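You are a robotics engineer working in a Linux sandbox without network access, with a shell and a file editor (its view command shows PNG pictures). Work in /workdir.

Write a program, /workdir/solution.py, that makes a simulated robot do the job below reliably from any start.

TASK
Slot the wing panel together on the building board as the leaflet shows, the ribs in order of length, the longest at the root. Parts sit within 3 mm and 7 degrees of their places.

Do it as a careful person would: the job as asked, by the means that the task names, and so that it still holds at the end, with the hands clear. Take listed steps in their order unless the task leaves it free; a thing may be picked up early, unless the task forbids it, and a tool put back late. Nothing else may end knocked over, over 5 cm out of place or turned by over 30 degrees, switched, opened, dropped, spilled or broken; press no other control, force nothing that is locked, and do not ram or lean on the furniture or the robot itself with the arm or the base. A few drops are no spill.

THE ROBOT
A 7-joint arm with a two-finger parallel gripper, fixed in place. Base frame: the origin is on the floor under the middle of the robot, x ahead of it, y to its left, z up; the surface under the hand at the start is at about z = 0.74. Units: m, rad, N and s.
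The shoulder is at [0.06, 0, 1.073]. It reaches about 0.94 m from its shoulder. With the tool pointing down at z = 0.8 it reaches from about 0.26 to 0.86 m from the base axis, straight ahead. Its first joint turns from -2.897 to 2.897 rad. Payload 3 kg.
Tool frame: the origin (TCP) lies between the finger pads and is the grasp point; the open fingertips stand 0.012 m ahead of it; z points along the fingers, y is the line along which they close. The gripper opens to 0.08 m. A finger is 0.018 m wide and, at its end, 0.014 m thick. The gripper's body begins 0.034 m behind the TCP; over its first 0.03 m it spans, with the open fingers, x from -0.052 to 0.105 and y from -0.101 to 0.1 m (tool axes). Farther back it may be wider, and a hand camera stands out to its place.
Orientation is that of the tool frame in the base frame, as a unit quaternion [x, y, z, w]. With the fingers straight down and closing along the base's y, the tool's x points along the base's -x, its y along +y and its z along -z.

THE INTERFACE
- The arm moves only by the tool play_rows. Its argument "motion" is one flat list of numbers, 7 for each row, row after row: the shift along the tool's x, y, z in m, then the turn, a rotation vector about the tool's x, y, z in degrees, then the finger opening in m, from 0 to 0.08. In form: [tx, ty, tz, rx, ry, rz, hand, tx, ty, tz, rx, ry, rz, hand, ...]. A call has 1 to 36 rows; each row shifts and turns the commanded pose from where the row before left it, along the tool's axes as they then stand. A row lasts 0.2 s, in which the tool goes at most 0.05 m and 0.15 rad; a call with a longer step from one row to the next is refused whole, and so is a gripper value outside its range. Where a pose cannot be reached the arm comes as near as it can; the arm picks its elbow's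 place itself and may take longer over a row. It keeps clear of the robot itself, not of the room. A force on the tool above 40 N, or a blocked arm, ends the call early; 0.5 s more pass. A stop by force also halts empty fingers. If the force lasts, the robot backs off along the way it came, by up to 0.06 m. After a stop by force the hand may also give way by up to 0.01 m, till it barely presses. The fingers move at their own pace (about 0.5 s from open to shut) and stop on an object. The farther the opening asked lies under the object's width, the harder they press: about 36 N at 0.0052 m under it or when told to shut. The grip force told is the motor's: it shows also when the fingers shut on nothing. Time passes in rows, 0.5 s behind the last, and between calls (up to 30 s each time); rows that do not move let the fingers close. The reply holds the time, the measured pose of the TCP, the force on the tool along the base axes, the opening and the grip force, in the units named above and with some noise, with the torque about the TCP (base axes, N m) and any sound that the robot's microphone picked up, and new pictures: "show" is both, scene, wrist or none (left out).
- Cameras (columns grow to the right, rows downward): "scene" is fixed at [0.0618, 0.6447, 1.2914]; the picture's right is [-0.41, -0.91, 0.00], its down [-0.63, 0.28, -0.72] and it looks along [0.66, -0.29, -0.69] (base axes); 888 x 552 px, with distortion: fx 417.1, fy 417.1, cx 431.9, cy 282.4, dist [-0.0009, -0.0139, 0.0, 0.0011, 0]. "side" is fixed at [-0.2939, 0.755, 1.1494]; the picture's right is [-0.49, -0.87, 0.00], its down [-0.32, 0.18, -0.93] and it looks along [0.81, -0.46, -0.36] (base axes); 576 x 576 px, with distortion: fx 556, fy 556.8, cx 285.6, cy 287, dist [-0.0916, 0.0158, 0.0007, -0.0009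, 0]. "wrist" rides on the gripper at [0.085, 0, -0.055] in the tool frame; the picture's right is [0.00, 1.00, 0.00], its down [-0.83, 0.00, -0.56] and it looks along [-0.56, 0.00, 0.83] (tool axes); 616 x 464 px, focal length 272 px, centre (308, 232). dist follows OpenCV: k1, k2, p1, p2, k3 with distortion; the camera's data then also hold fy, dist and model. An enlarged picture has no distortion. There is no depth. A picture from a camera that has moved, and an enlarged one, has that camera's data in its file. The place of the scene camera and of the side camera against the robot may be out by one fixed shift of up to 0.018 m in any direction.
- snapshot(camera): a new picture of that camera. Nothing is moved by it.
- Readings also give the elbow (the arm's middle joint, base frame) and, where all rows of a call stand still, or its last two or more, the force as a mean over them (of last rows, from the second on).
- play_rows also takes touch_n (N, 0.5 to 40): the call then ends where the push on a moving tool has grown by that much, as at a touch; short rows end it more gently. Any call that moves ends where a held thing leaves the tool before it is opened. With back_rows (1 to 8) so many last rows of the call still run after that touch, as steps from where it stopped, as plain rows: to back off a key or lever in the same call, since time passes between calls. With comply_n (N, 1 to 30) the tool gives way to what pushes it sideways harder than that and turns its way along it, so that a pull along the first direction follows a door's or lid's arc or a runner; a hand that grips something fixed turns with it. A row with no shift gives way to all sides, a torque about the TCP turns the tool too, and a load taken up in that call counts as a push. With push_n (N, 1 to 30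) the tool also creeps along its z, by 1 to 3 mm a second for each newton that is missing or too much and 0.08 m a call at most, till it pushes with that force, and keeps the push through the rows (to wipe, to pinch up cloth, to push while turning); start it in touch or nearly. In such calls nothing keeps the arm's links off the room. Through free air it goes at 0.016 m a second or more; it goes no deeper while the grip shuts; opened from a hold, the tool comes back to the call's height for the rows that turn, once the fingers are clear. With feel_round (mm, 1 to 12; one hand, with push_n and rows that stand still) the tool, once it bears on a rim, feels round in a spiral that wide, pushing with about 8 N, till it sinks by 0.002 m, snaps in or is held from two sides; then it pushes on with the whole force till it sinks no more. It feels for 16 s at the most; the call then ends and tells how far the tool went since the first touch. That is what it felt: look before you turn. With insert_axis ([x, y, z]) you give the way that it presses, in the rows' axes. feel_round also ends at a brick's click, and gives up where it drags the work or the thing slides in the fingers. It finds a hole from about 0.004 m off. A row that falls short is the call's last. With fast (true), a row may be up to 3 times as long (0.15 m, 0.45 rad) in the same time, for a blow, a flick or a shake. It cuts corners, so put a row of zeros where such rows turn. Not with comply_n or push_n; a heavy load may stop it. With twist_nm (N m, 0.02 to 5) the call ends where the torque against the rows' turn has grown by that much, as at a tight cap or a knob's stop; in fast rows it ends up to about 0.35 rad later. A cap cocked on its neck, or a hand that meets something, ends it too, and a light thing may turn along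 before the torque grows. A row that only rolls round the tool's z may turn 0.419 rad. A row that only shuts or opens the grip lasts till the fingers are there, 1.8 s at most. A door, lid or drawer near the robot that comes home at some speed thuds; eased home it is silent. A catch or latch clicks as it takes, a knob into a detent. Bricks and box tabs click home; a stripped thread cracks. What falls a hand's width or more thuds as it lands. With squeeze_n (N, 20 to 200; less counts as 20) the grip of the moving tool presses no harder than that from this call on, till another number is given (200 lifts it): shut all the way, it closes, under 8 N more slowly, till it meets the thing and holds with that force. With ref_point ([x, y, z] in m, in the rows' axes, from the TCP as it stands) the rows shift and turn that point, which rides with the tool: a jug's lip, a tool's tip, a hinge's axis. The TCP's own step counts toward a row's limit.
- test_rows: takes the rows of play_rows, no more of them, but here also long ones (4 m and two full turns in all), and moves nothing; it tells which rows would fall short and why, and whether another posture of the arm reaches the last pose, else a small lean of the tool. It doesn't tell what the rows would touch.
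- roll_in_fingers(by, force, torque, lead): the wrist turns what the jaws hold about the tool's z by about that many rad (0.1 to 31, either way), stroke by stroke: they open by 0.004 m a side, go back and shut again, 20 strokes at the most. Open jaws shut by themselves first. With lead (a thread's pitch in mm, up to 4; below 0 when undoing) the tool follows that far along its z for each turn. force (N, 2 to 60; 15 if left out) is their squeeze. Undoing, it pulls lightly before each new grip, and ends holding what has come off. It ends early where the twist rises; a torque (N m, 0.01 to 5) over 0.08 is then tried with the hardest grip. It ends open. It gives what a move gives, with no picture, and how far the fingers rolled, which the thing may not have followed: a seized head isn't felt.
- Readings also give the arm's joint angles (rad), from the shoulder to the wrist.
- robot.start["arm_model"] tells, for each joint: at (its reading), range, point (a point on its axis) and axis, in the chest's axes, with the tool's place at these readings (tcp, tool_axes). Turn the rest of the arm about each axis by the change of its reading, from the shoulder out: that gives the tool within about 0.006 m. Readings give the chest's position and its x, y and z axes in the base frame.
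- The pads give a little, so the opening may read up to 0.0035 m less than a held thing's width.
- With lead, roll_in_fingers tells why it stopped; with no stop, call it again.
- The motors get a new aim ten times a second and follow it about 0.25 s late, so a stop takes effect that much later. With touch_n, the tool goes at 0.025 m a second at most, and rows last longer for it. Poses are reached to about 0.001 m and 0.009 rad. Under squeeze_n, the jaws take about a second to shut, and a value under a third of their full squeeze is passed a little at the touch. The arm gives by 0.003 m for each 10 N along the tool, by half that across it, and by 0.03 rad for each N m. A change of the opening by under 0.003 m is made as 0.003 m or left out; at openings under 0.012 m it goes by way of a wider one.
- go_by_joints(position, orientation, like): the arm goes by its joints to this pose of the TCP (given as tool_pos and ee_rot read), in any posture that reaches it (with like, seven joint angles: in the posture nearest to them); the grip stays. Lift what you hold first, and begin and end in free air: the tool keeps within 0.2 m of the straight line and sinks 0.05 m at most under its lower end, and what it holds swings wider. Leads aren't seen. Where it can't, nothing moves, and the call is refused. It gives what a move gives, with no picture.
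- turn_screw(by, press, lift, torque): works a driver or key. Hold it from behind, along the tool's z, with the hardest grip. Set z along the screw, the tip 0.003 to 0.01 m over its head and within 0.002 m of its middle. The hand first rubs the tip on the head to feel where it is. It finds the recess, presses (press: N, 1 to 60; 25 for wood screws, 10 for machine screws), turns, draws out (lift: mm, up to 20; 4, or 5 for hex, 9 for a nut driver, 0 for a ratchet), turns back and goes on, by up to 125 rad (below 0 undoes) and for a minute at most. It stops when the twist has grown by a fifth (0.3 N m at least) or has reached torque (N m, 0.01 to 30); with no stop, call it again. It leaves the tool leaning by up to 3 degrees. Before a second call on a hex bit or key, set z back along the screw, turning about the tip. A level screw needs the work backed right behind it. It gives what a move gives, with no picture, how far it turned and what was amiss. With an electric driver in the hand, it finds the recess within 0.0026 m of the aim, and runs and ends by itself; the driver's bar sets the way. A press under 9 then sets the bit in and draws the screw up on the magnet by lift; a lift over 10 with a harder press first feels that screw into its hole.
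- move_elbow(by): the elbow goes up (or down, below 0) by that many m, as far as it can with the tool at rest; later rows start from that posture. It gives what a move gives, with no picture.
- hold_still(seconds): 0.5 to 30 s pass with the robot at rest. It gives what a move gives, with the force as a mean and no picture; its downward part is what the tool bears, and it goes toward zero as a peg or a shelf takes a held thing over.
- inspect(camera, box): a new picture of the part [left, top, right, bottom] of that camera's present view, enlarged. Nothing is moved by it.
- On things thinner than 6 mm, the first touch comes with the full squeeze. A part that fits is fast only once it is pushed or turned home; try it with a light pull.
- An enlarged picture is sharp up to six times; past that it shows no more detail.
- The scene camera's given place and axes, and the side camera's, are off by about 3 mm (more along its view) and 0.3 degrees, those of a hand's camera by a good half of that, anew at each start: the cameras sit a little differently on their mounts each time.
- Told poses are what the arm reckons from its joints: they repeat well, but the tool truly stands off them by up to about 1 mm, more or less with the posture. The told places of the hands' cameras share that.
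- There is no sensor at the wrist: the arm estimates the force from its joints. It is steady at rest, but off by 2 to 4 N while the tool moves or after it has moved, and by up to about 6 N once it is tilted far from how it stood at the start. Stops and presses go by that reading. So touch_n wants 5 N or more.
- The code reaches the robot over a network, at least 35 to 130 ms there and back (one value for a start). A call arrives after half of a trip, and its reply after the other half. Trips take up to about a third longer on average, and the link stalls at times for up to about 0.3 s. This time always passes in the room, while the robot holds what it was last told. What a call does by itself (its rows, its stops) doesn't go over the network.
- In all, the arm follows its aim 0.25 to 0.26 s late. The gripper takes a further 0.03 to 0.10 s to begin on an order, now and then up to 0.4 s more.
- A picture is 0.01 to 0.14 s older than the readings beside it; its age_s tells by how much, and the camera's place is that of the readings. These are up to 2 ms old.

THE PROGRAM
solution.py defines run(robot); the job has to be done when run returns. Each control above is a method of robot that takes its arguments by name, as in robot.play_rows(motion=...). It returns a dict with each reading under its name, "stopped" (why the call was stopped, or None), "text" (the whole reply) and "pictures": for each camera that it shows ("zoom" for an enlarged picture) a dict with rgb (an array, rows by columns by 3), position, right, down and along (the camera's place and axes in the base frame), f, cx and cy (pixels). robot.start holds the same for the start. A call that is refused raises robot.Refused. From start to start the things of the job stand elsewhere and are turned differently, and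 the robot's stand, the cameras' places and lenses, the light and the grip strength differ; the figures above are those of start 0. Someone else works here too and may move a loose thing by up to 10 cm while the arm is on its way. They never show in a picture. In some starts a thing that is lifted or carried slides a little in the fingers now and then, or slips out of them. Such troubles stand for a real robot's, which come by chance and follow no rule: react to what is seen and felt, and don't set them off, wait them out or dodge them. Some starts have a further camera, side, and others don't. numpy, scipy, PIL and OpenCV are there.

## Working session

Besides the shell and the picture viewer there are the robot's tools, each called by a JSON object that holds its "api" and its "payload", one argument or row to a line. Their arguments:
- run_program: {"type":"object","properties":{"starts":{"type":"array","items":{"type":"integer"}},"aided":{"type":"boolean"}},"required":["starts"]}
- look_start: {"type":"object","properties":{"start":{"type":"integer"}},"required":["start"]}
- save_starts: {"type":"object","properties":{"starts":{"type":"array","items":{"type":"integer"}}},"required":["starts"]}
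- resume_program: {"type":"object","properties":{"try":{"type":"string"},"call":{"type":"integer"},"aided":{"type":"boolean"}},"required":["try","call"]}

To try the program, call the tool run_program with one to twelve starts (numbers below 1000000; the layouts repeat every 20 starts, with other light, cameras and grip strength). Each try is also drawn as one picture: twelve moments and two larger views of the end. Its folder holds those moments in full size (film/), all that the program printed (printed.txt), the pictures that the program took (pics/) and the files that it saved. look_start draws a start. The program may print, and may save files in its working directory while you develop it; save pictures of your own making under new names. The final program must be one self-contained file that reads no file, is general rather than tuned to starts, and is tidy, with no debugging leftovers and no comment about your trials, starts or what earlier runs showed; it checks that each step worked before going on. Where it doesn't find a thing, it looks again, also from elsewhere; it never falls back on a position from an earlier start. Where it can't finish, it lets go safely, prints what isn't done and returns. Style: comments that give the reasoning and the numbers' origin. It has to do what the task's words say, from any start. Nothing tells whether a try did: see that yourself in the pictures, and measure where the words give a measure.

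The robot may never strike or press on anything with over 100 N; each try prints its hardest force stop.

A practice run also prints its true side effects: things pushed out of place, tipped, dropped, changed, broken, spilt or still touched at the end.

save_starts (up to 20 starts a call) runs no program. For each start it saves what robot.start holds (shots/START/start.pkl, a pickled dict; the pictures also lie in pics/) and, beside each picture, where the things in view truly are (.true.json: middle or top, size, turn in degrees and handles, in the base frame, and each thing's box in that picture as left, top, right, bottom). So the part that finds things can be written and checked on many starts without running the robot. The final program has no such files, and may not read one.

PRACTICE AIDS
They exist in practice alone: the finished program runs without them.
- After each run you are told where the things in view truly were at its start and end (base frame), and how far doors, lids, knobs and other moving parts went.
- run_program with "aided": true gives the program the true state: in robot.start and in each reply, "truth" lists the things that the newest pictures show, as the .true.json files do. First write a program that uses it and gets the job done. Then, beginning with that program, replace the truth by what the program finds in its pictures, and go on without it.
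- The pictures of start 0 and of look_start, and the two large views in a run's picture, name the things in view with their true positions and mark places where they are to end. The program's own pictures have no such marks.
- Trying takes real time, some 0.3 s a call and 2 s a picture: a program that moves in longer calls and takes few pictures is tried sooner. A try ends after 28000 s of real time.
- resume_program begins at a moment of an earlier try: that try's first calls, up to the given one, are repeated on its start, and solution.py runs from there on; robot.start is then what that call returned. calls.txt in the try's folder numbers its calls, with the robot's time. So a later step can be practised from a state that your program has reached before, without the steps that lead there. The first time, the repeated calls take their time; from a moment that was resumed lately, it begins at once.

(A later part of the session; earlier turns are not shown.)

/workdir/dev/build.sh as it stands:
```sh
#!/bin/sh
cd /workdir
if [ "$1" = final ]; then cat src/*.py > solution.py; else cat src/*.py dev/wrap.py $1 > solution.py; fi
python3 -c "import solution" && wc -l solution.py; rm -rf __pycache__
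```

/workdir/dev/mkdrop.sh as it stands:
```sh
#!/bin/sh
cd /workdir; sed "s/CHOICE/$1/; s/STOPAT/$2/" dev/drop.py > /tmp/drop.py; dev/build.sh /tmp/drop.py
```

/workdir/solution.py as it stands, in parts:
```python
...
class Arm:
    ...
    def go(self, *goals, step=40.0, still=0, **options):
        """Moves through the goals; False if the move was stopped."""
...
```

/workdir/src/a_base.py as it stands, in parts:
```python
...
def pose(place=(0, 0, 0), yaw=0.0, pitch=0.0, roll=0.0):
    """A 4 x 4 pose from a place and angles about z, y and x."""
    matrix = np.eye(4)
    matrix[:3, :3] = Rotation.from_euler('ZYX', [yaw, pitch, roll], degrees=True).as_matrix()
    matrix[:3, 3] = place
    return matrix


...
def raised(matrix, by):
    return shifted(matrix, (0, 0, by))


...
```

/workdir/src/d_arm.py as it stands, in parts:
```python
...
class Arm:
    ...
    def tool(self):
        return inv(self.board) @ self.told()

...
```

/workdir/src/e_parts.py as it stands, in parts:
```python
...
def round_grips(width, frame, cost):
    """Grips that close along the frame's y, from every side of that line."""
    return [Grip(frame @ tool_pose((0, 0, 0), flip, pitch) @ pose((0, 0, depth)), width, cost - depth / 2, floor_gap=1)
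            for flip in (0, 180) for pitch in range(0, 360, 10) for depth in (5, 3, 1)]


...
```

```bash
cd /workdir && sed -n 1,290p src/f_job.py
```

```text
CAMERA = pose((85, 0, -55)) @ pose(yaw=90, roll=-34.2)
STATIONS = [Box(-length, length, -width, width, TABLE, 25, pose((x, y, 0), yaw)) for x, y, yaw, length, width in (
    (-320, 95, 90, 205, 130), (0, 215, 0, 200, 75), (315, 195, 90, 100, 115), (315, -10, 90, 120, 115), (0, -95, 0, 200, 75))]
GROUND = [Box(-900, 900, -900, 900, -90, TABLE), Box(*BOARD.limits[:4], -90, 0)]
WALL = Box(520, 900, -900, 900, -90, 900)
GUIDES = [Box(x - 8, x + 8, -half, half, 0, top, pose((0, y, 0), yaw)) for x in (-125, 125)
          for y, yaw, half, top in ((-45, 0, 2.5, 14), (0, 0, 6, 9), (36, 0, 6, 9), (98.8, -8, 13, 7))]
MAT = Box(-400, 400, -140, 230, -90, 90)
PANEL = Box(-175, 175, -50, 135, 0, 32)
SNUG, TOLERATED = (1.8, 1.6, 6), (2.6, 2.4, 7)
CARRY = 72
EDGES = (pose((0, BOARD.low[1], 0)), pose((0, BOARD.high[1], 0), 180))


class Unfinished(Exception):
    """The job can't go on."""


def camera_at(place, heading, pitch=0.0):
    tool = tool_pose(place, heading, pitch)
    return shifted(tool, -tool[:3, :3] @ CAMERA[:3, 3])


class Job:
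    def __init__(self, robot):
        self.robot = robot
        self.arm = Arm(robot)
        self.mount = Mount(CAMERA)
        self.lens = View(robot.start['pictures']['wrist'])
        self.parts = kit()
        self.leaflet = Box(-400, 400, 0, 60, 0, 300, pose((0, 240, TABLE), roll=-26))
        self.load = np.zeros((0, 3))
        self.fixtures = list(GUIDES)

    def room(self, tool):
        """How far the hand and its load are from the leaflet and the wall."""
        points = np.vstack([HAND, finger_points(self.arm.opening), self.load])
        return clearance(apply(tool, points), (self.leaflet, WALL))

    def travel(self, goal):
        arm = self.arm
        ends = [raised(tool, max(0, CARRY - tool[2, 3])) for tool in (arm.tool, goal)]
        drawn_in = [shifted(tool, np.minimum((330, 40, np.inf) - tool[:3, 3], 0)) for tool in ends]
        ways = [[ends[0], *via, ends[1], goal] for via in ([], drawn_in[:1], drawn_in[1:], drawn_in)]
        wanted = min(15, *(self.room(tool) - 1 for tool in ends))
        open_ways = (way for way in ways if all(self.room(tool) > wanted and arm.slack(tool) > 5
                                                for tool in arm.path(way[:-1], 40)[1:]))
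        way = next(open_ways, ways[-1])
        return arm.go(*way, still=1)

    def picture(self, box=None):
        if box is None:
            picture = self.robot.snapshot(camera='wrist')['pictures']['wrist']
        else:
            picture = self.robot.inspect(camera='wrist', box=box)['pictures']['zoom']
        view = View(picture, self.arm.told()[:3, 3])
        view.at = inv(self.arm.board) @ self.mount.camera(view)
        view.prepare(self.mount.white, self.arm.tool, self.arm.width)
        return view

    def pixels(self, tool, points):
        self.lens.at = tool @ CAMERA
        return self.lens.project(points)

    def viewpoints(self, region):
        """Two tool poses that show the region whole, from near by, broadside and from well apart."""
        corners = region.corners()
        middle = corners.mean(0)
        options = []
        for turn in range(0, 360, 15):
            heading = bearing(region.at[:3, 0]) + turn
            for tilt in (35, 24, 12):
                ray = pose(yaw=heading, pitch=90 - tilt)[:3, 0]
                for distance in range(220, 480, 25):
                    eye = middle - distance * ray
                    tool = camera_at(eye, heading)
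                    pixels = self.pixels(tool, corners)
                    if self.lens.inside(pixels).all() and pixels[:, 1].max() < 1.35 * self.lens.centre[1]:
                        if self.arm.reaches(tool, 25) and self.room(tool) > 30 and eye[1] < 300:
                            end_on = np.cos(np.radians(turn)) ** 2
                            options.append((distance / 250 + 2 * end_on + abs(self.arm.twist(tool)) / 900, ray, tool))
                            break
        if not options:
            return []
        costs, rays, tools = map(np.array, zip(*options))
        apart = np.minimum(norm(rays - rays[:, None], axis=2), 1.05)
        pair = np.unravel_index(np.argmin(costs + costs[:, None] - 3 * apart), apart.shape)
        now = self.arm.numbers(self.arm.tool)[3]
        return sorted(tools[list(pair)], key=lambda tool: abs(self.arm.numbers(tool)[3] - now))

    def look(self, region):
        views = []
        if self.arm.tool[2, 3] < CARRY - 5:
            self.arm.go(raised(self.arm.tool, CARRY - self.arm.tool[2, 3]))
        self.arm.opening = 80
        for tool in self.viewpoints(region):
            self.travel(tool)
            self.arm.raise_elbow()
            pixels = np.clip(self.pixels(self.arm.tool, region.corners()), 0, self.lens.rgb.shape[1::-1])
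            views.append(self.picture([int(value) for value in (*pixels.min(0), *pixels.max(0))]))
        return views

    def find_board(self):
        arm = self.arm
        views = [View(self.robot.start['pictures'][camera]) for camera in ('wrist', 'scene')]
        for azimuth in (0, 50, -50, None):
            arm.board = rough_board(views, arm.shoulder_in_base)
            arm.go(camera_at((0, -60, 360), 90), still=2)
            view = self.picture()
            view.at = view.told
            arm.board, lines = self.mount.calibrate([view], rough_board([view], arm.shoulder_in_base))
            if lines > 90:
                return
            if azimuth is not None:
                arm.board = np.eye(4)
                arm.go(tool_pose(400 * direction(azimuth) + (0, 0, BOARD_HEIGHT + 350), azimuth), still=2)
                views = [self.picture()]
        raise Unfinished('the building board was not found')

    def calibrate(self):
        views = []
        for place, heading, pitch in (((0, -60, 300), 90, 0), ((-300, -80, 300), 90, 0), ((-200, 30, 220), 0, 0),
                                      ((-100, -67, 115), 90, 0), ((100, -67, 115), 90, 0), ((200, 30, 220), 180, 0),
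                                      ((300, -80, 300), 90, 0), ((0, 20, 260), 90, 28)):
            tool = camera_at(place, heading, pitch)
            if self.arm.reaches(tool) and self.travel(tool):
                views.append(self.picture())
        self.arm.board, lines = self.mount.calibrate(views, self.arm.board)
        if lines < 400:
            raise Unfinished('the plan on the board could not be measured')

    def find_leaflet(self):
        for x in (0, 100, -100):
            self.travel(camera_at((x, 70, 320), 90))
            foot = leaflet_foot(self.picture())
            if foot is not None:
                self.leaflet = Box(-213, 213, 0, 60, 0, 300, foot @ pose(roll=-26))
                return

    def others(self, part):
        return [other for other in self.parts if other is not part and other.at is not None]

    def best(self, part, found):
        """The score and pose of the best sighting of this part that isn't just another part."""
        for score, at, seen in sorted(found, key=lambda sighting: -sighting[0]):
            points = apply(at, part.shape.points)
            if seen is part and all(np.mean(other.shape.box.placed(other.at).distance(points) < 1) < 0.5
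                                    for other in self.others(part)):
                return score, part.right_way_up(at)
        return 0, None

    def sweeps(self, region, half, margin):
        middle = region.corners().mean(0)
        area = pose(middle * (1, 1, 0), bearing(region.at[:3, 0]))
        return [Sweep(view, area, half, margin) for view in self.look(region)]

    def survey(self):
        found = []
        for station in STATIONS:
            wanted = [part for part in self.parts if part.side in (0, np.sign(station.at[0, 3]))]
            sweeps = self.sweeps(station, station.high[:2], max(part.shape.radius for part in wanted))
            for part in wanted if sweeps else ():
                found += standing(part, sweeps, np.arange(*((80, 100) if part.side else (0, 360)), part.shape.step))
        for score, at, seen in sorted(found, key=lambda sighting: -sighting[0]):
            for part in self.parts:
                if part.at is None and (part is seen or part.side == seen.side == 0):
                    part.at = self.best(part, [(score, at, part)])[1]

    def around(self, part, margin):
        """The box round the part, level and along it, with this margin."""
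        frame = pose(part.middle * (1, 1, 0), bearing(part.at[:3, 0]))
        corners = apply(inv(frame), part.shape.box.placed(part.at).corners())
        low, high = corners.min(0) - (margin, margin, 2), corners.max(0) + (margin, margin, 8)
        return Box(*np.c_[low, high].ravel(), frame)

    def look_closely(self, part, again=True):
        """Looks at the part where it is thought to be; returns the best score and pose."""
        shape = part.shape
        sweeps = self.sweeps(self.around(part, 18), (max(14, 0.65 * shape.radius), 14), shape.radius)
        if not sweeps:
            return 0, None
        views = [sweep.view for sweep in sweeps]
        yaw, pitch, roll = angles(part.at)
        starts = [centred(shape, part.middle + (0, 0, up), yaw + turn * shape.step, pitch + tilt * shape.step, roll)
                  for turn in range(-4, 5) for up, tilt in ((0, 0), (3, 0), (-3, 0), (7, 0), (3, 2), (3, -2))]
        poses = search(shape, sweeps, starts, 3)
        poses += [in_depth(shape, sweeps, at, sweep.view.place)
                  for sweep in sweeps for at in search(shape, [sweep], starts[::6], 2)]
        found = sightings(part, views, poses)
        if self.best(part, found)[0] < part.sure + 0.1:
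            found += tumbled(part, sweeps, yaw + 1.5 * shape.step * (np.arange(55) if part.kind == 'servo' else np.arange(-3, 4)))
        score, at = self.best(part, found)
        if again and at is not None and norm(apply(at, shape.middle) - part.middle) > 15:
            part.at = at
            return self.look_closely(part, again=False)
        return score, at

    def look_widely(self, part, region, half, yaws):
        """Looks for the part in any pose, then closely at the best guess; returns the score and pose."""
        sweeps = self.sweeps(region, half, part.shape.radius)
        if not sweeps:
            return 0, None
        every_yaw = np.arange(0, 360 / len(part.goals), part.shape.step)
        score, at = self.best(part, standing(part, sweeps, every_yaw, (0, 90, -90)) + tumbled(part, sweeps, yaws))
        if at is None:
            return 0, None
        part.at = at
        return self.look_closely(part)

    def searches(self, part):
        """Results of ever wider looks for the part."""
        step, last = part.shape.step, np.zeros(3)
        every_yaw = np.arange(0, 360 / len(part.goals), 1.5 * step)
        if part.at is not None:
            last, yaw = part.middle, bearing(part.at[:3, 0])
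            near, wide = self.around(part, 55), self.around(part, 110)
            if not part.dropped:
                yield self.look_closely(part)
            yield self.look_widely(part, near, (55, 55), yaw + 1.5 * step * np.arange(-14, 15))
            yield self.look_widely(part, wide, (110, 110), every_yaw)
        for station in sorted([*STATIONS, BOARD], key=lambda station: station.distance(last)):
            yield self.look_widely(part, station, (station.high - station.low)[:2] / 2, every_yaw)

    def find(self, part):
        best, found, before = 0.8 * part.sure, None, part.at
        for score, at in self.searches(part):
            if score > best:
                best, found = score, at
                if score > part.sure * (0.85 if before is not None and alike(at, before) else 1):
                    break
        part.at, part.dropped = before if found is None else found, False
        return found is not None

    def tool_for(self, at, grip):
        """The tool's pose for this grip on a part that lies so, or None if the part is tilted too far for it."""
        tool = at @ grip.approach
        heading, pitch, roll = self.arm.numbers(tool)[3:]
        if tool[2, 2] > -0.55 or abs(roll) > (46 if grip.by_edges or grip.width <= 10 else 36):
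            return None
        ahead = TIP - (1.5 if grip.by_edges else 5)
        sink = grip.width / 2 * abs(tool[2, 1]) if grip.by_edges else 0
        return tool_pose(apply(tool, (0, 0, ahead)) - (0, 0, sink), heading, pitch) @ pose((0, 0, -ahead))

    def obstacles(self, part):
        return self.fixtures + [box for other in self.others(part) for box in other.obstacles()]

    def finger_gap(self, tool, grip, obstacles):
        """The room beside the fingers when they stand 1 mm off the part."""
        near = [box for box in obstacles if box.distance(tool[:3, 3]) < 70]
        return clearance(apply(raised(tool, 1.5 * grip.by_edges), finger_points(grip.width + 2)), [*near, self.leaflet])

    def awkwardness(self, tool, grip, obstacles):
        arm = self.arm
        if not arm.reaches(tool) or clearance(apply(tool, finger_points(grip.width + 5)), GROUND) < grip.floor_gap:
            return np.inf
        near = [box for box in obstacles if box.distance(tool[:3, 3]) < 130]
        hand = apply(tool, HAND)
        hand = min(clearance(hand, near) - 5, clearance(hand, [*GROUND, self.leaflet, WALL]))
        gap = self.finger_gap(tool, grip, near)
        if hand < 3 or gap < 0.5:
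            return np.inf
        return (2 * max(0, 4 - gap) + max(0, 15 - hand) / 3 + max(0, 40 - arm.slack(tool)) / 6
                + max(0, abs(arm.twist(tool)) - 90) / 20)

    def plan(self, part, goals):
        """The best grip and goal, or None."""
        obstacles = self.obstacles(part)
        best, choice = np.inf, None
        for grip in sorted(part.grips, key=lambda grip: grip.cost):
            if grip.cost >= best:
                break
            pick = self.tool_for(part.at, grip)
            if pick is None:
                continue
            cost = grip.cost + self.awkwardness(pick, grip, obstacles)
            for goal in goals if cost < best else ():
                put = goal @ grip.at
                turn = abs(self.arm.numbers(put)[3] - self.arm.numbers(pick)[3])
                total = cost + turn / 200 + self.awkwardness(put, grip, obstacles)
                if total < best:
                    best, choice = total, (grip, goal)
        return choice

    def holds(self, grip):
        return max(1, 0.6 * grip.width if grip.by_edges else grip.width - 4) < self.arm.width < grip.width + 2

    def pick(self, part, grip):
        arm = self.arm
```

```bash
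cd /workdir && sed -n 291,600p src/f_job.py; cat dev/drop.py dev/rep.py dev/drops.py dev/show.py
```

```text
        tool = self.tool_for(part.at, grip)
        slant = 0 if grip.by_edges else 26 * norm(np.cross(tool[:3, 1], (part.at @ grip.at)[:3, 1]))
        arm.opening = grip.width + min(6 + slant, 2 + self.finger_gap(tool, grip, self.obstacles(part)))
        if not self.travel(raised(tool, 40)):
            return False
        view = self.picture()
        at = refine(part.shape, [view], part.at, (0.5, 3, 0.5, 0.3, 0.2, 2))
        edges, colours = agreement(part.shape, [view], at, least=0)
        if edges > 0.35 and colours > 0.15 and self.tool_for(at, grip) is not None:
            part.at = at
        elif part.missed_at is None or not alike(part.missed_at, part.at):
            part.missed_at = part.at
            return False
        at, tool = part.at, self.tool_for(part.at, grip)
        arm.go(raised(tool, 30), tool, step=10, touch_n=10)
        if norm(arm.tool[:3, 3] - tool[:3, 3]) > 0.7:
            arm.go(tool, step=4, touch_n=10)
        if arm.tool[2, 3] > tool[2, 3] + 1.5:
            return False
        if grip.by_edges:
            arm.go(tool @ pose((0, 0, 3)), step=1, touch_n=5)
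        elif grip.width == 3 and abs(at[2, 1]) > 0.08:
            part.at = at @ pose(roll=-angles(at)[2])
            arm.go(tool @ pose((0, (inv(tool) @ part.at @ grip.at)[1, 3], 0)), step=2, touch_n=8)
        arm.grip(0)
        return self.holds(grip)

    def seat(self, tool):
        arm = self.arm
        for push in (8, 12):
            arm.go(raised(tool, -2), step=4, touch_n=push)
            if arm.tool[2, 3] < tool[2, 3] + 1:
                return
        arm.play(arm.rest(3), push_n=12, feel_round=3, insert_axis=[float(v) for v in -arm.tool[2, :3]])
        arm.trim(1.0)
        off = tool[:3, 3] - arm.tool[:3, 3]
        arm.go(shifted(arm.tool, off * (1, 0, 0)), shifted(arm.tool, off * (1, 1, 0)), step=1, touch_n=6)

    def move(self, part, grip, goal, slot):
        """Takes the part to the goal."""
        arm = self.arm
        if self.pick(part, grip):
            miss = (inv(arm.tool) @ part.at @ grip.approach)[:3, 3]
            held = pose(miss * (1, 0, not grip.by_edges)) @ inv(grip.at)
            self.load = apply(held, part.shape.box.skin(20))
            put = goal @ inv(held)
            above = raised(put, max(34 - goal[2, 3], 15))
            arrived = (arm.go(raised(arm.tool, 20), step=10) and self.travel(raised(above, 5)) and arm.go(above)
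                       and self.holds(grip))
            if arrived and slot:
                self.seat(put)
            elif self.holds(grip):
                arm.go(put if arrived else raised(arm.tool, -100), step=4, touch_n=8)
            part.dropped = not self.holds(grip)
            part.at = arm.tool @ held
            if part.dropped:
                part.at = raised(part.at, 8 - part.middle[2])
            self.load = np.zeros((0, 3))
        else:
            for other in part.grips:
                other.cost += 4 * (other.width == grip.width and norm(other.at[:3, 3] - grip.at[:3, 3]) < 9)
        if self.holds(grip):
            arm.go(raised(arm.tool, 0.8))
        arm.grip(max(grip.width + 4, 8))
        self.lift()

    def lift(self):
        arm = self.arm
        arm.go(raised(arm.tool, 25), raised(arm.tool, max(30, CARRY - arm.tool[2, 3])), step=15)

    def free(self, part, poses, margin):
        """Those poses in which the part is this far from everything else."""
        obstacles = [self.leaflet, *self.obstacles(part)]
        return [at for at in poses if clearance(apply(at, part.shape.points), obstacles) > margin]

    def bring(self, part, goals, slot=False):
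        """Tries to move the part to the handiest of the goals; False if no grip serves for any of them."""
        choice = self.plan(part, goals)
        if choice:
            self.move(part, *choice, slot)
        return bool(choice)

    def park(self, part, rolls=(0,)):
        """Sets the part down on a free stretch of mat before or behind the board."""
        places = [resting(part.shape, (x, y), TABLE, yaw, 0, roll) for x in (0, -70, 70, -140, 140) for y in (200, -120)
                  for yaw in range(0, 360, 90 if part.kind == 'servo' else 180) for roll in rolls]
        return self.bring(part, self.free(part, places, 22))

    def shove(self, *spots, across):
        """Leads the lower edge of the closed fingers' side, which faces across, through these spots."""
        arm = self.arm
        heading = min(bearing(across), bearing(-across), key=lambda heading: abs(arm.twist(tool_pose(spots[0], heading))))
        tools = [tool_pose(spot - 9 * across + (0, 0, TIP), heading) for spot in spots]
        arm.opening = 0
        if self.travel(raised(tools[0], 35)) and arm.go(raised(tools[0], 10), tools[0], step=8, touch_n=8):
            arm.go(*tools[1:], step=1.5, touch_n=12)
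            arm.go(shifted(arm.tool, -6 * across + (0, 0, 1)), step=2)
        else:
            self.fixtures.append(Box(-9, 9, -FINGER, FINGER, TIP, TIP + 30, arm.tool))
        self.lift()

    def push(self, part, heading, length):
        """Pushes the part by the edge that is hindmost on this way; False if the fingers have no free lane."""
        way = direction(heading)
        points = apply(part.at, part.shape.points)
        back = points[points @ way < (points @ way).min() + 2]
        start = pose((*back.mean(0)[:2], max(back[:, 2].min(), TABLE) + 1), heading)
        breadth = int(np.ptp(back @ start[:3, 1]) / 2) + 13
        fences = [self.leaflet, BOARD, *self.obstacles(part)]
        for aside in sorted(range(-breadth, breadth + 1, 4), key=abs):
            lane = start @ pose((0, aside, 0))
            if clearance(Box(-23, length + 3.5, -15, 15, 0, 20, lane).skin(7), fences) > 0.5:
                self.shove(*apply(lane, [(-5, 0, 0), (length, 0, 0)]), across=way)
                part.at, part.dropped = shifted(part.at, length * way), True
                return True
        return False

    def stand_up(self, part):
        """Lays a plate on the board with its lower edge jutting out, and presses that edge down beside the board.
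        The plate swings up and is left leaning steeply enough to be gripped by its faces."""
        shape = part.shape
        jut = min(0.47 * shape.box.high[2] - 2, 8.5)
        for edge in EDGES:
            goals = [edge @ pose((x - way * shape.middle[0], -jut, 1.5), 90 - 90 * way, 0, -90 * way)
                     for x in (0, 12, -12, 25, -25, 55, -55, 100, -100) for way in (1, -1)]
            goals = [goal for goal in self.free(part, goals, 2) if self.free(part, [shifted(goal, -15 * edge[:3, 1])], 12)]
            if self.bring(part, goals):
                at = inv(edge) @ part.at
                if not part.dropped and abs(at[1, 3] + jut) < 3:
                    path = [(2 - jut, 6), (2 - jut, 1.5), (-6.5, -3), (-6.5, TABLE + 1), (-5.5, TABLE + 1)]
                    self.shove(*apply(edge, [(apply(at, shape.middle / 2)[0], y, z) for y, z in path]), across=edge[:3, 1])
                    part.at = edge @ pose((at[0, 3], -6, TABLE), roll=-25) @ pose(yaw=0 if at[0, 0] > 0 else 180)
                return True
        return False

    def steepen(self, part):
        """Pushes the foot of a leaning plate towards what it leans on."""
        lean = part.at[:3, 2] * part.shape.box.high[2]
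        return part.at[2, 2] > 0.35 and any(self.push(part, bearing(lean), share * norm(lean[:2])) for share in (0.55, 0.4, 0.25))

    def prop_up(self, part):
        """Leans a fallen servo against an edge of the board, as far upright as the hand can turn it in one go."""
        for slant in (25, 35, 45):
            foot = pose((0, TABLE * np.tan(np.radians(slant)) - 0.5, TABLE), roll=-slant) @ pose((0, -6.5, 0))
            goals = [edge @ pose((x, 0, 0)) @ foot @ pose(yaw=yaw)
                     for edge in EDGES for x in (25, -25, 75, -75, 160, -160) for yaw in (0, 180)]
            if part.at[2, 2] < np.cos(np.radians(slant + 10)) and self.bring(part, self.free(part, goals, 8)):
                return True
        return False

    def topple(self, part):
        """Tips a strip that stands on its narrow side, by a push near its top towards the roomier side."""
        across = direction(bearing(part.at[:3, 0]) + 90)
        obstacles = self.obstacles(part)
        way = max((across, -across), key=lambda way: clearance(part.middle[None] - 25 * way, obstacles))
        self.shove(*(part.middle + (0, 0, 2) + reach * way for reach in (-12, 8)), across=way)
        part.dropped = True
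        return True

    def set_aside(self, part):
        """One step towards having the part upright on the open mat."""
        if self.park(part):
            return True
        if part.at[2, 2] > 0.8:
            return False
        if part.kind == 'strip':
            return self.topple(part)
        if part.kind == 'servo':
            return self.prop_up(part) or self.park(part, (90, -90))
        if abs(part.at[2, 1]) > 0.99:
            return self.stand_up(part)
        return self.steepen(part) or self.park(part, (90, -90))

    def grippable(self, part, at):
        obstacles = self.obstacles(part)
        picks = ((self.tool_for(at, grip), grip) for grip in part.grips)
        return any(tool is not None and self.awkwardness(tool, grip, obstacles) < np.inf for tool, grip in picks)

    def draw_out(self, part):
        """Pushes a part that has no room for the fingers beside it to where it has, by the shortest free way."""
        fences = [self.leaflet, BOARD, *self.obstacles(part)]
        points = apply(part.at, part.shape.points)
        room = min(clearance(points, fences), 2) - 1
        for length, turn in product((25, 45, 80, 120, 160, 200), (0, 180, 90, 270)):
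            heading = bearing(part.at[:3, 0]) + turn
            by = length * direction(heading)
            if (all(clearance(points + share * by, fences) > room for share in (0.3, 0.6, 1))
                    and MAT.distance(part.middle + by) < 0 and self.grippable(part, shifted(part.at, 0.8 * by))
                    and self.push(part, heading, length)):
                return True
        return False

    def clear_away(self, part, points, margin, kinds=()):
        """Sets aside the part nearest to the points, if within the margin: a loose one, or a placed one of these kinds."""
        near = [(clearance(points, other.obstacles()), other) for other in self.others(part)
                if not other.placed or other.kind in kinds]
        for distance, other in sorted(near, key=lambda pair: pair[0]):
            if distance < margin and self.find(other) and self.set_aside(other):
                other.placed = False
                self.find(other)
                return True
        return False

    def make_room(self, part):
        """Frees a part that can't be gripped, or else the board's far edge, which is needed to turn it upright."""
        points = apply(part.at, part.shape.points)
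        in_panel = PANEL.distance(part.middle) < 0
        if self.grippable(part, part.at) and self.clear_away(part, lattice(range(-130, 230, 10), [155], [0]), 22):
            return True
        if self.clear_away(part, points, 30, ('rib',) if part.kind == 'servo' and in_panel else ()):
            return True
        return self.draw_out(part)

    def slot_in(self, part):
        return self.clear_away(part, apply(part.target, part.shape.points), 3) or self.bring(part, part.goals, slot=True)

    def fit_in(self, part):
        for attempt in range(24):
            if not self.find(part):
                raise Unfinished(f'the {part.name} was not found')
            part.placed = part.seated(part.at, SNUG if attempt < 7 else TOLERATED)
            if part.placed:
                return
            taken_out = [other for other in self.parts[:self.parts.index(part)] if not other.placed]
            if taken_out and PANEL.distance(part.middle) > 10:
                for other in taken_out:
                    self.fit_in(other)
            elif not (not taken_out and self.slot_in(part) or self.set_aside(part) or self.make_room(part)):
                raise Unfinished(f'the {part.name} cannot be gripped where it lies')
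        raise Unfinished(f'the {part.name} does not go into its place')

    def check(self, parts):
        views = self.look(PANEL)
        for part in parts:
            score, at = fit(part.shape, views, part.at)
            if part.kind != 'spar' and not (score > 0.4 and part.seated(at, TOLERATED)):
                score, at = self.look_closely(part)
                part.placed = at is not None and part.seated(at, TOLERATED)
        return all(part.placed for part in parts)

    def build(self):
        self.find_board()
        self.calibrate()
        self.find_leaflet()
        self.survey()
        for parts in (self.parts[:-2], self.parts):
            for _ in range(3):
                for part in parts:
                    if not part.placed:
                        self.fit_in(part)
                if self.check(parts):
                    break
            else:
                raise Unfinished('the parts do not stay in their places')

    def let_go(self):
        arm = self.arm
        if len(self.load):
            arm.go(raised(arm.tool, -150), step=4, touch_n=8)
            arm.grip(min(arm.width + 6, 80))
        self.lift()


def run(robot):
    job = Job(robot)
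    try:
        job.build()
    except (Unfinished, robot.Refused) as reason:
        job.let_go()
        print(f'Stopped: {reason}. Not in place:', ', '.join(part.name for part in job.parts if not part.placed))

# ---------------------------------------------------------------- dev only: forced drops
WHICH = lambda name, rng, n: CHOICE
_rng = None; _drop = {'left': None, 'n': {}, 'w': 0}
_move = Job.move
def _move2(s, part, grip, goal, slot):
    global _rng
    if _rng is None: _rng = np.random.default_rng(int(s.lens.rgb.sum()))
    _drop['left'] = None
    n = _drop['n'].get(part.name, 0)
    if slot and n >= 0:
        if WHICH(part.name, _rng, n):
            _drop['left'] = -1; _drop['w'] = grip.width; _drop['share'] = _rng.uniform(0.02, 1.0); _drop['name'] = part.name
        else: _drop['n'][part.name] = -1
    _move(s, part, grip, goal, slot); _drop['left'] = None
Job.move = _move2
_play = Arm.play
def _play2(s, rows, **o):
    if _drop['left'] is not None and s.opening == 0 and len(_J.load) and len(rows) > 5 and not o:
        k = max(1, int(_drop['share'] * len(rows))); _drop['left'] = None; _drop['n'][_drop['name']] = _drop['n'].get(_drop['name'], 0) + 1
        rows = [list(r) for r in rows[:k + 1]]
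        for r in rows[k - 1:]: r[6] = (_drop['w'] + 6) / 1000
        _play(s, rows); _play(s, s.rest(2)); note('DROP at', s.tool[:3, 3])
        return False
    return _play(s, rows, **o)
Arm.play = _play2
_fit_in = Job.fit_in
def _fit_in2(s, part):
    if part.name == 'STOPAT': raise Unfinished('test over')
    try: _fit_in(s, part); note('DONE', part.name)
    except Unfinished as e:
        note('FAILED', e); print(e)
        raise
Job.fit_in = _fit_in2
import sys,glob,re
for r in sorted(glob.glob('/workdir/runs/%s_*'%sys.argv[1]),key=lambda r:int(r.split('start')[1])):
    try: L=open(r+'/log.txt').read().split('\n')
    except: print(r,'no log');continue
    L=[re.sub(' +',' ',l).replace('[ ','[').replace(' ]',']') for l in L]
    picks=sum(' pick ' in l for l in L);feel=sum('stop' in l and 'touch' not in l and 'STOP' not in l for l in L)
    print('==',r.split('/')[-1],'picks',picks,'feel',feel,open(r+'/printed.txt').read().strip()[-150:],L[-2])
    cur=''
    for l in L:
        if ' close ' in l: cur=l.split(' close ')[1].split(' True')[0].split(' False')[0]
        if re.search('STOP|TEXT|FAIL|False|None|Error|WIDE|STAND|DROP',l): print('   ',cur,'|',l.replace('play_rows stopped in ','').replace(' (the readings are from after the stop)','').replace('the force on the tool passed its limit at','F')[:170])
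"""One line for each forced or real drop: where the part was found and what was done."""
import sys,glob,re
for r in sorted(glob.glob('/workdir/runs/%s_*'%sys.argv[1]),key=lambda r:int(r.split('start')[1])):
    out=[];on=False
    for l in open(r+'/log.txt'):
        l=re.sub(' +',' ',l).replace('[ ','[').replace(' ]',']');g=re.match(r'\s*[\d.]+ c(\d+) (.*)',l)
        if not g:
            if 'Error' in l: out.append('\n '+l)
            continue
        c,t=g[1],g[2].strip()
        if t.startswith('DROP') or 'held thing' in t: out.append('%s c%s %s'%('' if on else '\n',c,'DROP' if 'DROP' in t else 'SLIP'));on=True;fresh=True
        elif t.startswith('CHECKFAIL'): out.append('\n c%s %s'%(c,t))
        elif t.startswith('STOP'): out.append(' F40@'+c)
        elif not on and not t.startswith('FAILED'): continue
        elif t.startswith('close'):
            m=re.match(r'close (.*?) (True|False) (\d+) (\[.*?\]|None)',t)
            p=m[4] if m[4]=='None' else '['+' '.join('%d'%round(float(x)) for x in m[4][1:-1].split())+']'
            if m[2]=='False': out.append(' ?'+m[3])
            elif fresh: out.append(' %s %s%s'%(m[1].replace(' spar','').replace('trailing edge','TE').replace('leading edge','LE'),m[3],p));fresh=False
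        elif t.startswith('WIDE'):
            if t.split()[-2]=='0': out.append(' w0')
        elif t.startswith('pick'): out.append(' P')
        elif t.startswith('PICKFAIL'): out.append(' PF')
        elif t.startswith('STAND') and 'True' in t: out.append(' <%s>'%(t.split()[1] if t.split()[1] in('park','topple','prop_up','draw_out','steepen') else 'stand'));fresh=True
        elif t.startswith('shove'): out.append(' s');fresh=True
        elif t.startswith('DONE'): out.append(' OK');on=False
        elif t.startswith('FAILED'): out.append(' **FAILED c%s %s'%(c,t[7:]));on=False
    print('==',r.split('/')[-1],''.join(out))
import sys,re,glob
r=glob.glob('/workdir/runs/'+sys.argv[1].replace('_','_start'))[0];lo,hi=(int(a) for a in (sys.argv[2:4] or (47,9999)))
for l in open(r+'/log.txt'):
    g=re.match(r'\s*[\d.]+ c(\d+) (.*)',l)
    if g and lo<=int(g[1])<=hi and 'panel' not in l:
        l=re.sub(' +',' ',g[2]).replace('[ ','[').replace(' ]',']').replace('play_rows stopped in ','').replace('trailing edge','TE').replace('-0. ','0 ').replace('. ',' ').replace('.]',']')
        l=re.sub(r' t[\d.]+$','',l)
        if len(sys.argv)<5: l=re.sub(r' was \[.*','',l)
        print(g[1],l[:170])
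```

```bash
cd /workdir && dev/mkdrop.sh "n < 2 and 'servo' in name or n < 1 and (name[:3] in ('bro', 'pal') or rng.random() < 0.2)" "none"
```

```text
1586 solution.py
```

{"api": "run_program", "payload": {
  "starts": [2,6,7,8]
}}

```text
start 2: the program ran to its end; ended at 2160 s after 959 calls; force stops 1, the hardest at 40 N; side effects: none; picture: runs/026_start2/film.png
truly, at the start (base frame, m): main spar middle [0.219, 0.671, 0.754], turned 46.0 degrees; low spar middle [0.249, 0.637, 0.755], turned 50.0 degrees; trailing edge middle [0.331, 0.552, 0.752], turned 47.0 degrees; leading edge middle [0.296, 0.585, 0.753], turned 45.0 degrees; carbon spar middle [0.271, 0.61, 0.751], turned 45.0 degrees; wing rib middle [0.649, 0.111, 0.759], turned 45.0 degrees; wing rib middle [0.756, 0.247, 0.759], turned 45.0 degrees; wing rib middle [0.594, 0.154, 0.759], turned 41.0 degrees; wing rib middle [0.779, 0.213, 0.759], turned 45.0 degrees; wing rib middle [0.667, 0.073, 0.759], turned 45.0 degrees; wing rib middle [0.608, 0.127, 0.759], turned 45.0 degrees; wing rib middle [0.715, 0.263, 0.759], turned 45.0 degrees; wing servo middle [0.468, 0.524, 0.755], turned -118.0 degrees; wing servo middle [0.895, 0.225, 0.755], turned 73.0 degrees
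truly, at the end (base frame, m): main spar middle [0.415, 0.324, 0.759], turned -45.0 degrees; low spar middle [0.441, 0.349, 0.757], turned 135.0 degrees; trailing edge middle [0.485, 0.394, 0.754], turned 127.0 degrees; leading edge middle [0.296, 0.585, 0.753], turned 45.0 degrees; carbon spar middle [0.271, 0.61, 0.751], turned 45.0 degrees; wing rib middle [0.334, 0.454, 0.763], turned 45.0 degrees; wing rib middle [0.366, 0.416, 0.763], turned 46.0 degrees; wing rib middle [0.399, 0.379, 0.763], turned 45.0 degrees; wing rib middle [0.432, 0.341, 0.763], turned 45.0 degrees; wing rib middle [0.507, 0.515, 0.753], turned 135.0 degrees; wing rib middle [0.331, 0.239, 0.753], turned 135.0 degrees; wing rib middle [0.531, 0.227, 0.763], turned 45.0 degrees; wing servo middle [0.497, 0.323, 0.756], turned 179.0 degrees; wing servo middle [0.375, 0.39, 0.766], turned -44.0 degrees; wing leaflet middle [0.717, 0.56, 0.873], turned -47.0 degrees
the servo 2 cannot be gripped where it lies
Stopped: the servo 2 cannot be gripped where it lies. Not in place: rib 5, rib 6, servo 2, leading edge, carbon spar

start 6: the program ran to its end; ended at 1333 s after 607 calls; force stops 0; side effects: none; picture: runs/026_start6/film.png
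truly, at the start (base frame, m): main spar middle [0.259, 0.622, 0.757], turned 45.0 degrees; low spar middle [0.282, 0.599, 0.755], turned 45.0 degrees; trailing edge middle [0.36, 0.521, 0.752], turned 45.0 degrees; leading edge middle [0.332, 0.549, 0.753], turned 45.0 degrees; carbon spar middle [0.306, 0.575, 0.751], turned 45.0 degrees; wing rib middle [0.684, 0.076, 0.759], turned 45.0 degrees; wing rib middle [0.791, 0.211, 0.759], turned 45.0 degrees; wing rib middle [0.622, 0.127, 0.759], turned 45.0 degrees; wing rib middle [0.814, 0.178, 0.759], turned 45.0 degrees; wing rib middle [0.702, 0.038, 0.759], turned 45.0 degrees; wing rib middle [0.643, 0.092, 0.759], turned 45.0 degrees; wing rib middle [0.75, 0.227, 0.759], turned 45.0 degrees; wing servo middle [0.491, 0.551, 0.755], turned 163.0 degrees; wing servo middle [0.899, 0.178, 0.755], turned 10.0 degrees; orange propeller middle [0.049, 0.593, 0.747], turned -45.0 degrees; white propeller middle [0.016, 0.561, 0.747], turned -45.0 degrees
truly, at the end (base frame, m): main spar middle [0.451, 0.289, 0.759], turned -45.0 degrees; low spar middle [0.476, 0.314, 0.757], turned 135.0 degrees; trailing edge middle [0.521, 0.359, 0.754], turned 127.0 degrees; leading edge middle [0.425, 0.263, 0.759], turned 135.0 degrees; carbon spar middle [0.451, 0.288, 0.774], turned 135.0 degrees; wing rib middle [0.369, 0.419, 0.763], turned 45.0 degrees; wing rib middle [0.402, 0.381, 0.763], turned 45.0 degrees; wing rib middle [0.435, 0.343, 0.763], turned 45.0 degrees; wing rib middle [0.468, 0.305, 0.763], turned 46.0 degrees; wing rib middle [0.501, 0.268, 0.763], turned 46.0 degrees; wing rib middle [0.533, 0.23, 0.763], turned 44.0 degrees; wing rib middle [0.566, 0.192, 0.763], turned 45.0 degrees;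 wing servo middle [0.517, 0.249, 0.766], turned -45.0 degrees; wing servo middle [0.411, 0.354, 0.766], turned -45.0 degrees; wing leaflet middle [0.791, 0.493, 0.873], turned -45.0 degrees

start 7: the program ran to its end; ended at 1428 s after 593 calls; force stops 0; side effects: none; picture: runs/026_start7/film.png
truly, at the start (base frame, m): main spar middle [0.228, 0.668, 0.755], turned 48.0 degrees; low spar middle [0.282, 0.67, 0.755], turned 45.0 degrees; trailing edge middle [0.36, 0.592, 0.752], turned 45.0 degrees; leading edge middle [0.343, 0.619, 0.753], turned 45.0 degrees; carbon spar middle [0.306, 0.646, 0.751], turned 45.0 degrees; wing rib middle [0.684, 0.147, 0.759], turned 45.0 degrees; wing rib middle [0.791, 0.282, 0.759], turned 45.0 degrees; wing rib middle [0.622, 0.198, 0.759], turned 45.0 degrees; wing rib middle [0.814, 0.249, 0.759], turned 45.0 degrees; wing rib middle [0.702, 0.108, 0.759], turned 45.0 degrees; wing rib middle [0.643, 0.162, 0.759], turned 45.0 degrees; wing rib middle [0.75, 0.298, 0.759], turned 45.0 degrees; wing servo middle [0.558, 0.488, 0.755], turned -50.0 degrees; wing servo middle [0.634, 0.434, 0.755], turned 74.0 degrees
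truly, at the end (base frame, m): main spar middle [0.451, 0.359, 0.759], turned 135.0 degrees; low spar middle [0.477, 0.385, 0.757], turned 135.0 degrees; trailing edge middle [0.521, 0.429, 0.754], turned 127.0 degrees; leading edge middle [0.425, 0.333, 0.759], turned 135.0 degrees; carbon spar middle [0.451, 0.36, 0.774], turned 135.0 degrees; wing rib middle [0.369, 0.489, 0.763], turned 45.0 degrees; wing rib middle [0.402, 0.452, 0.763], turned 45.0 degrees; wing rib middle [0.435, 0.414, 0.763], turned 45.0 degrees; wing rib middle [0.468, 0.376, 0.763], turned 45.0 degrees; wing rib middle [0.501, 0.338, 0.763], turned 46.0 degrees; wing rib middle [0.534, 0.301, 0.763], turned 44.0 degrees; wing rib middle [0.567, 0.263, 0.763], turned 45.0 degrees; wing servo middle [0.411, 0.425, 0.766], turned -44.0 degrees; wing servo middle [0.517, 0.319, 0.766], turned -44.0 degrees; wing leaflet middle [0.715, 0.609, 0.873], turned -41.0 degrees; battery deck middle [0.207, 0.745, 0.748], turned -45.0 degrees

start 8: the program ran to its end; ended at 1549 s after 703 calls; force stops 1, the hardest at 40 N; side effects: none; picture: runs/026_start8/film.png
truly, at the start (base frame, m): main spar middle [0.259, 0.693, 0.757], turned 45.0 degrees; low spar middle [0.282, 0.67, 0.755], turned 45.0 degrees; trailing edge middle [0.389, 0.616, 0.752], turned 43.0 degrees; leading edge middle [0.332, 0.62, 0.753], turned 45.0 degrees; carbon spar middle [0.306, 0.646, 0.751], turned 45.0 degrees; wing rib middle [0.684, 0.147, 0.759], turned 45.0 degrees; wing rib middle [0.791, 0.282, 0.759], turned 45.0 degrees; wing rib middle [0.622, 0.198, 0.759], turned 45.0 degrees; wing rib middle [0.814, 0.249, 0.759], turned 45.0 degrees; wing rib middle [0.702, 0.108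, 0.759], turned 45.0 degrees; wing rib middle [0.643, 0.162, 0.759], turned 45.0 degrees; wing rib middle [0.75, 0.298, 0.759], turned 45.0 degrees; wing servo middle [0.69, 0.338, 0.755], turned -108.0 degrees; wing servo middle [0.667, 0.42, 0.755], turned 91.0 degrees
truly, at the end (base frame, m): main spar middle [0.452, 0.359, 0.759], turned 135.0 degrees; low spar middle [0.477, 0.385, 0.757], turned -45.0 degrees; trailing edge middle [0.521, 0.429, 0.754], turned 127.0 degrees; leading edge middle [0.425, 0.333, 0.759], turned 135.0 degrees; carbon spar middle [0.452, 0.359, 0.774], turned 135.0 degrees; wing rib middle [0.37, 0.49, 0.763], turned 45.0 degrees; wing rib middle [0.403, 0.452, 0.763], turned 45.0 degrees; wing rib middle [0.436, 0.414, 0.763], turned 46.0 degrees; wing rib middle [0.468, 0.376, 0.763], turned 45.0 degrees; wing rib middle [0.501, 0.338, 0.763], turned 46.0 degrees; wing rib middle [0.534, 0.301, 0.763], turned 45.0 degrees; wing rib middle [0.567, 0.262, 0.763], turned 46.0 degrees; wing servo middle [0.517, 0.319, 0.766], turned -45.0 degrees; wing servo middle [0.412, 0.425, 0.766], turned -45.0 degrees; wing leaflet middle [0.747, 0.592, 0.873], turned -39.0 degrees
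```

```bash
cd /workdir && python3 dev/drops.py 026
```

```text
== 026_start2  F40@58
 c79 DROP brown 92[-63 25 2 162 0 89] P <park> servo 2 119[0 200 -10 0 0 0] P s <stand> brown 79[55 151 -8 0 0 47] s <steepen> brown 109[56 144 -10 0 0 0] P OK
 c190 DROP pale 104[-230 85 11 119 1 88] P s <stand> pale 90[0 -66 -10 180 0 7] P OK
 c253 DROP rib 1 125[304 -18 -2 91 1 -73] P c277 SLIP <park> rib 6 129[114 -85 -4 159 -4 -98] PF <park> rib 1 117[292 -27 -4 91 0 0] P OK
 c375 DROP rib 4 129[63 33 17 90 6 -90] P s <stand> rib 4 115[-79 -73 -9 0 0 -50] s <steepen> rib 4 105[-79 -63 -10 0 0 0] P OK
 c583 DROP w0 servo 1 110[-170 202 -4 -72 0 -89] P <prop_up> servo 1 118[-160 -74 -9 0 0 0] P c622 DROP servo 1 124[-124 -21 6 1 0 53] P <park> rib 2 106[-38 -119 -10 180 0 0] P <park> rib 1 113[-106 201 -10 -180 0 0] PF <park> servo 1 124[-124 -21 6 1 0 53] PF <park> servo 1 107[-126 -8 6 0 0 91] P <prop_up> servo 1 121[160 160 -4 0 0 59] P OK
 c771 SLIP rib 2 108[-40 -119 -10 -180 0 0] P OK
 c857 DROP servo 2 117[27 138 1 31 0 0] P c878 DROP servo 2 104[68 56 6 112 0 83] P <park> rib 6 109[17 -120 -10 -180 0 0] P <park> rib 5 114[-50 200 -10 -180 0 0] s <draw_out> servo 2 110[46 49 6 124 0 91] **FAILED c958 the servo 2 cannot be gripped where it lies
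== 026_start6 
 c80 DROP brown 70[-308 84 12 105 -1 94] P s <stand> brown 81[55 162 -9 0 0 88] s <draw_out> brown 85[70 161 -8 0 0 89] P s <stand> brown 93[54 144 -10 0 0 -1] P OK
 c179 DROP pale 93[-68 47 8 162 4 -1] P OK
 c382 DROP servo 1 103[-8 -82 -4 140 0 -92] s <draw_out> servo 1 104[11 -98 -4 139 0 -92] P <prop_up> servo 1 112[-160 -72 -9 0 0 0] P c435 DROP servo 1 115[-74 19 1 90 0 -1] OK
 c462 DROP servo 2 115[11 112 14 -165 0 -91] P <prop_up> servo 2 109[-160 -79 -5 0 0 -58] P <prop_up> servo 2 114[-160 -72 -10 0 0 1] P c515 DROP servo 2 115[-28 -37 1 33 0 0] P OK
== 026_start7 
 c83 DROP brown 77[-5 -6 5 177 -2 1] P OK
 c125 DROP pale 91[-126 60 14 146 2 4] P OK
 c190 DROP w0 rib 2 112[279 147 -4 90 0 0] P OK
 c257 DROP w0 w0 w0 w0 ?65 ?65 rib 4 99[199 92 -10 89 0 0] P OK
 c390 DROP servo 1 117[-47 109 9 92 1 1] P c414 DROP servo 1 109[-49 110 8 90 0 0] P OK
 c453 SLIP c454 DROP servo 2 117[77 168 -9 -162 0 -1] P c473 DROP servo 2 116[75 154 -10 -168 0 1] P OK
 c535 DROP LE 104[-138 45 22 126 5 14] P OK
== 026_start8 
 c80 DROP brown 83[4 -2 5 180 2 2] P OK
 c121 DROP pale 94[-295 90 10 101 0 -98] P F40@143 <park> pale 104[-1 -112 -7 180 0 -96] P s <stand> pale 80[55 -66 -11 0 0 -7] P OK
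 c204 DROP rib 1 108[315 -21 -4 90 0 0] P OK
 c268 DROP rib 3 121[62 0 20 96 6 -89] P s <stand> rib 3 98[27 -64 -10 0 0 0] P OK
 c412 DROP servo 1 111[81 167 -9 -154 0 0] P c431 DROP servo 1 110[10 108 14 -162 0 -93] P <prop_up> servo 1 117[-160 -76 -4 0 0 -50] P <prop_up> servo 1 117[24 -73 -9 -1 0 1] P OK
 c507 DROP servo 2 120[155 108 6 72 0 90] PF <prop_up> servo 2 113[150 127 6 13 0 90] P <prop_up> servo 2 108[-161 -79 -5 -180 0 57] P <prop_up> servo 2 109[-160 -72 -10 -180 0 1] P c577 DROP ?72 ?72 servo 2 116[-121 -147 -4 -160 0 90] P <prop_up> servo 2 114[-159 -74 -5 180 0 46] P <park> servo 2 112[-141 -120 -10 90 0 1] P OK
```

```bash
cd /workdir && python3 dev/show.py 026_2 40 72; echo; python3 dev/show.py 026_8 135 150; echo;  python3 dev/show.py 026_2 760 790
```

```text
45 survey t26.1 
50 close TE True 119 [-221.2 101.2 -1.9 91.8 0 -0.9] 119 105 103
50  plan [0 0 12.5 0 0 0] 16.0 [0 98.8 0 172 0 0]
54  pick [-221.3 101.3 -2.5 91.8 0 -0.9] w15.0 [-0.5 -0.4 -0.3]
58  STOP row 10: the force on the tool passed its limit at 40 N (the readings are from after the stop) [-0.5 98.2 11.9] [1.5 1 2.2] w15.0
58  seat [-0.9 -0.5 -0.3] [1.5 1 2.2]
67 close TE True 109 [-0.3 98.7 0.1 172.1 0 -1.1] 109 99 98
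67 DONE TE
72 close brown spar True 110 [-384.8 105.9 -5.2 91.4 1.7 -0.2] 110 91 83
72  plan [0 0 17 0 0 0] 3 [0 0 0 180 0 0]

139  pick [-294.2 89.4 11.5 101.3 0.7 -98.2] w13.9 [1.2 0.6 -3.3]
143  STOP row 11: the force on the tool passed its limit at 40 N (the readings are from after the stop) [-0.2 -119.5 2.4] [1 -0.2 0.4] w13.9
146 STAND park pale spar True

764 close rib 2 True 104 [-38.5 -119.5 -10.2 -180 0.1 -0] 104 56 1
764  plan [18 0 23 0 0 0] 3 [-100 0.2 0 90 0 0]
769  pick [-38.6 -119.5 -9.7 -179.9 0.1 0.1] w2.2 [-0.2 0.6 -0.4]
771  STOP row 1: the held thing left the tool [-56.3 -119.3 35] [3 1 0.6] w0.0
785 close rib 2 True 108 [-39.9 -119.2 -10.3 -179.8 0 -0.1] 108
785 WIDE rib 2 [-69 -119.3] 55 108
785  plan [18 0 23 0 0 0] 3 [-100 0.2 0 90 0 0]
790  pick [-40 -119 -10 -179.9 -0.1 -0.1] w2.2 [0.1 0.3 -0.3]
```

```bash
cd /workdir && for f in runs/01[3-9]_*/log.txt runs/02*/log.txt; do awk -v f=$f '/ close /{c=$4" "$5} /passed its limit/{print f, c, $0}' $f; done | sed 's/play_rows stopped in //; s/the force on the tool passed its limit at//; s/(the readings are from after the stop)//; s/  */ /g; s/runs.//; s/.log.txt//' | cut -c1-130
```

```text
022_start28 rib 2 1266.3 c385 STOP row 1: 40 N [-13.3 -60.2 12.4] [-0.4 0.5 0.4] w5.6
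022_start28 rib 2 1267.1 c386 STOP row 1: 40 N [-13. -59.9 12.3] [0.3 1.1 1.8] w5.9
023_start28 rib 1 486.1 c44 STOP row 5: 40 N [ 10.9 -108.6 5.1] [ 0.6 1.6 -1. ] w0.0
024_start0 trailing edge 137.5 c62 STOP row 2: 40 N [ 0.5 98.9 12.6] [ 0. 0.2 -1.3] w19.9
024_start0 brown spar 744.8 c292 STOP row 6: 40 N [-358.1 -28. 11.4] [0.2 0.7 0.2] w0.0
025_start7 servo 1 1066.1 c470 STOP row 10: 40 N [ 0.2 -122.7 3.5] [ 0.2 -0.3 0.1] w29.6
026_start2 trailing edge 140.6 c58 STOP row 10: 40 N [-0.5 98.2 11.9] [1.5 1. 2.2] w15.0
026_start8 pale spar 321.4 c143 STOP row 11: 40 N [ -0.2 -119.5 2.4] [ 1. -0.2 0.4] w13.9
```

```bash
cd /workdir && python3 - <<'E'
from dev.ed import sub
sub('f', '''    def seat(self, tool):
        arm = self.arm
        for push in (8, 12):
            arm.go(raised(tool, -2), step=4, touch_n=push)
''', '''    def lower(self, tool, push):
        arm = self.arm
        if arm.tool[2, 3] < tool[2, 3] + 8 or arm.go(raised(tool, 5), step=4, touch_n=push):
            arm.go(tool, step=1.2, touch_n=push)

    def seat(self, tool):
        arm = self.arm
        for push in (8, 12):
            self.lower(raised(tool, -2), push)
''')
sub('f', '''                arm.go(put if arrived else raised(arm.tool, -100), step=4, touch_n=8)
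''', '''                self.lower(put if arrived else raised(arm.tool, -100), 8)
''')
sub('e', '''        grips += round_grips(29.6, pose((4, 0, 14.8), roll=90), 20)
''', '''        grips += round_grips(29.6, pose((4, 0, 14.8), roll=90), 20)
''')
E
dev/build.sh
```

```text
1557 solution.py
```

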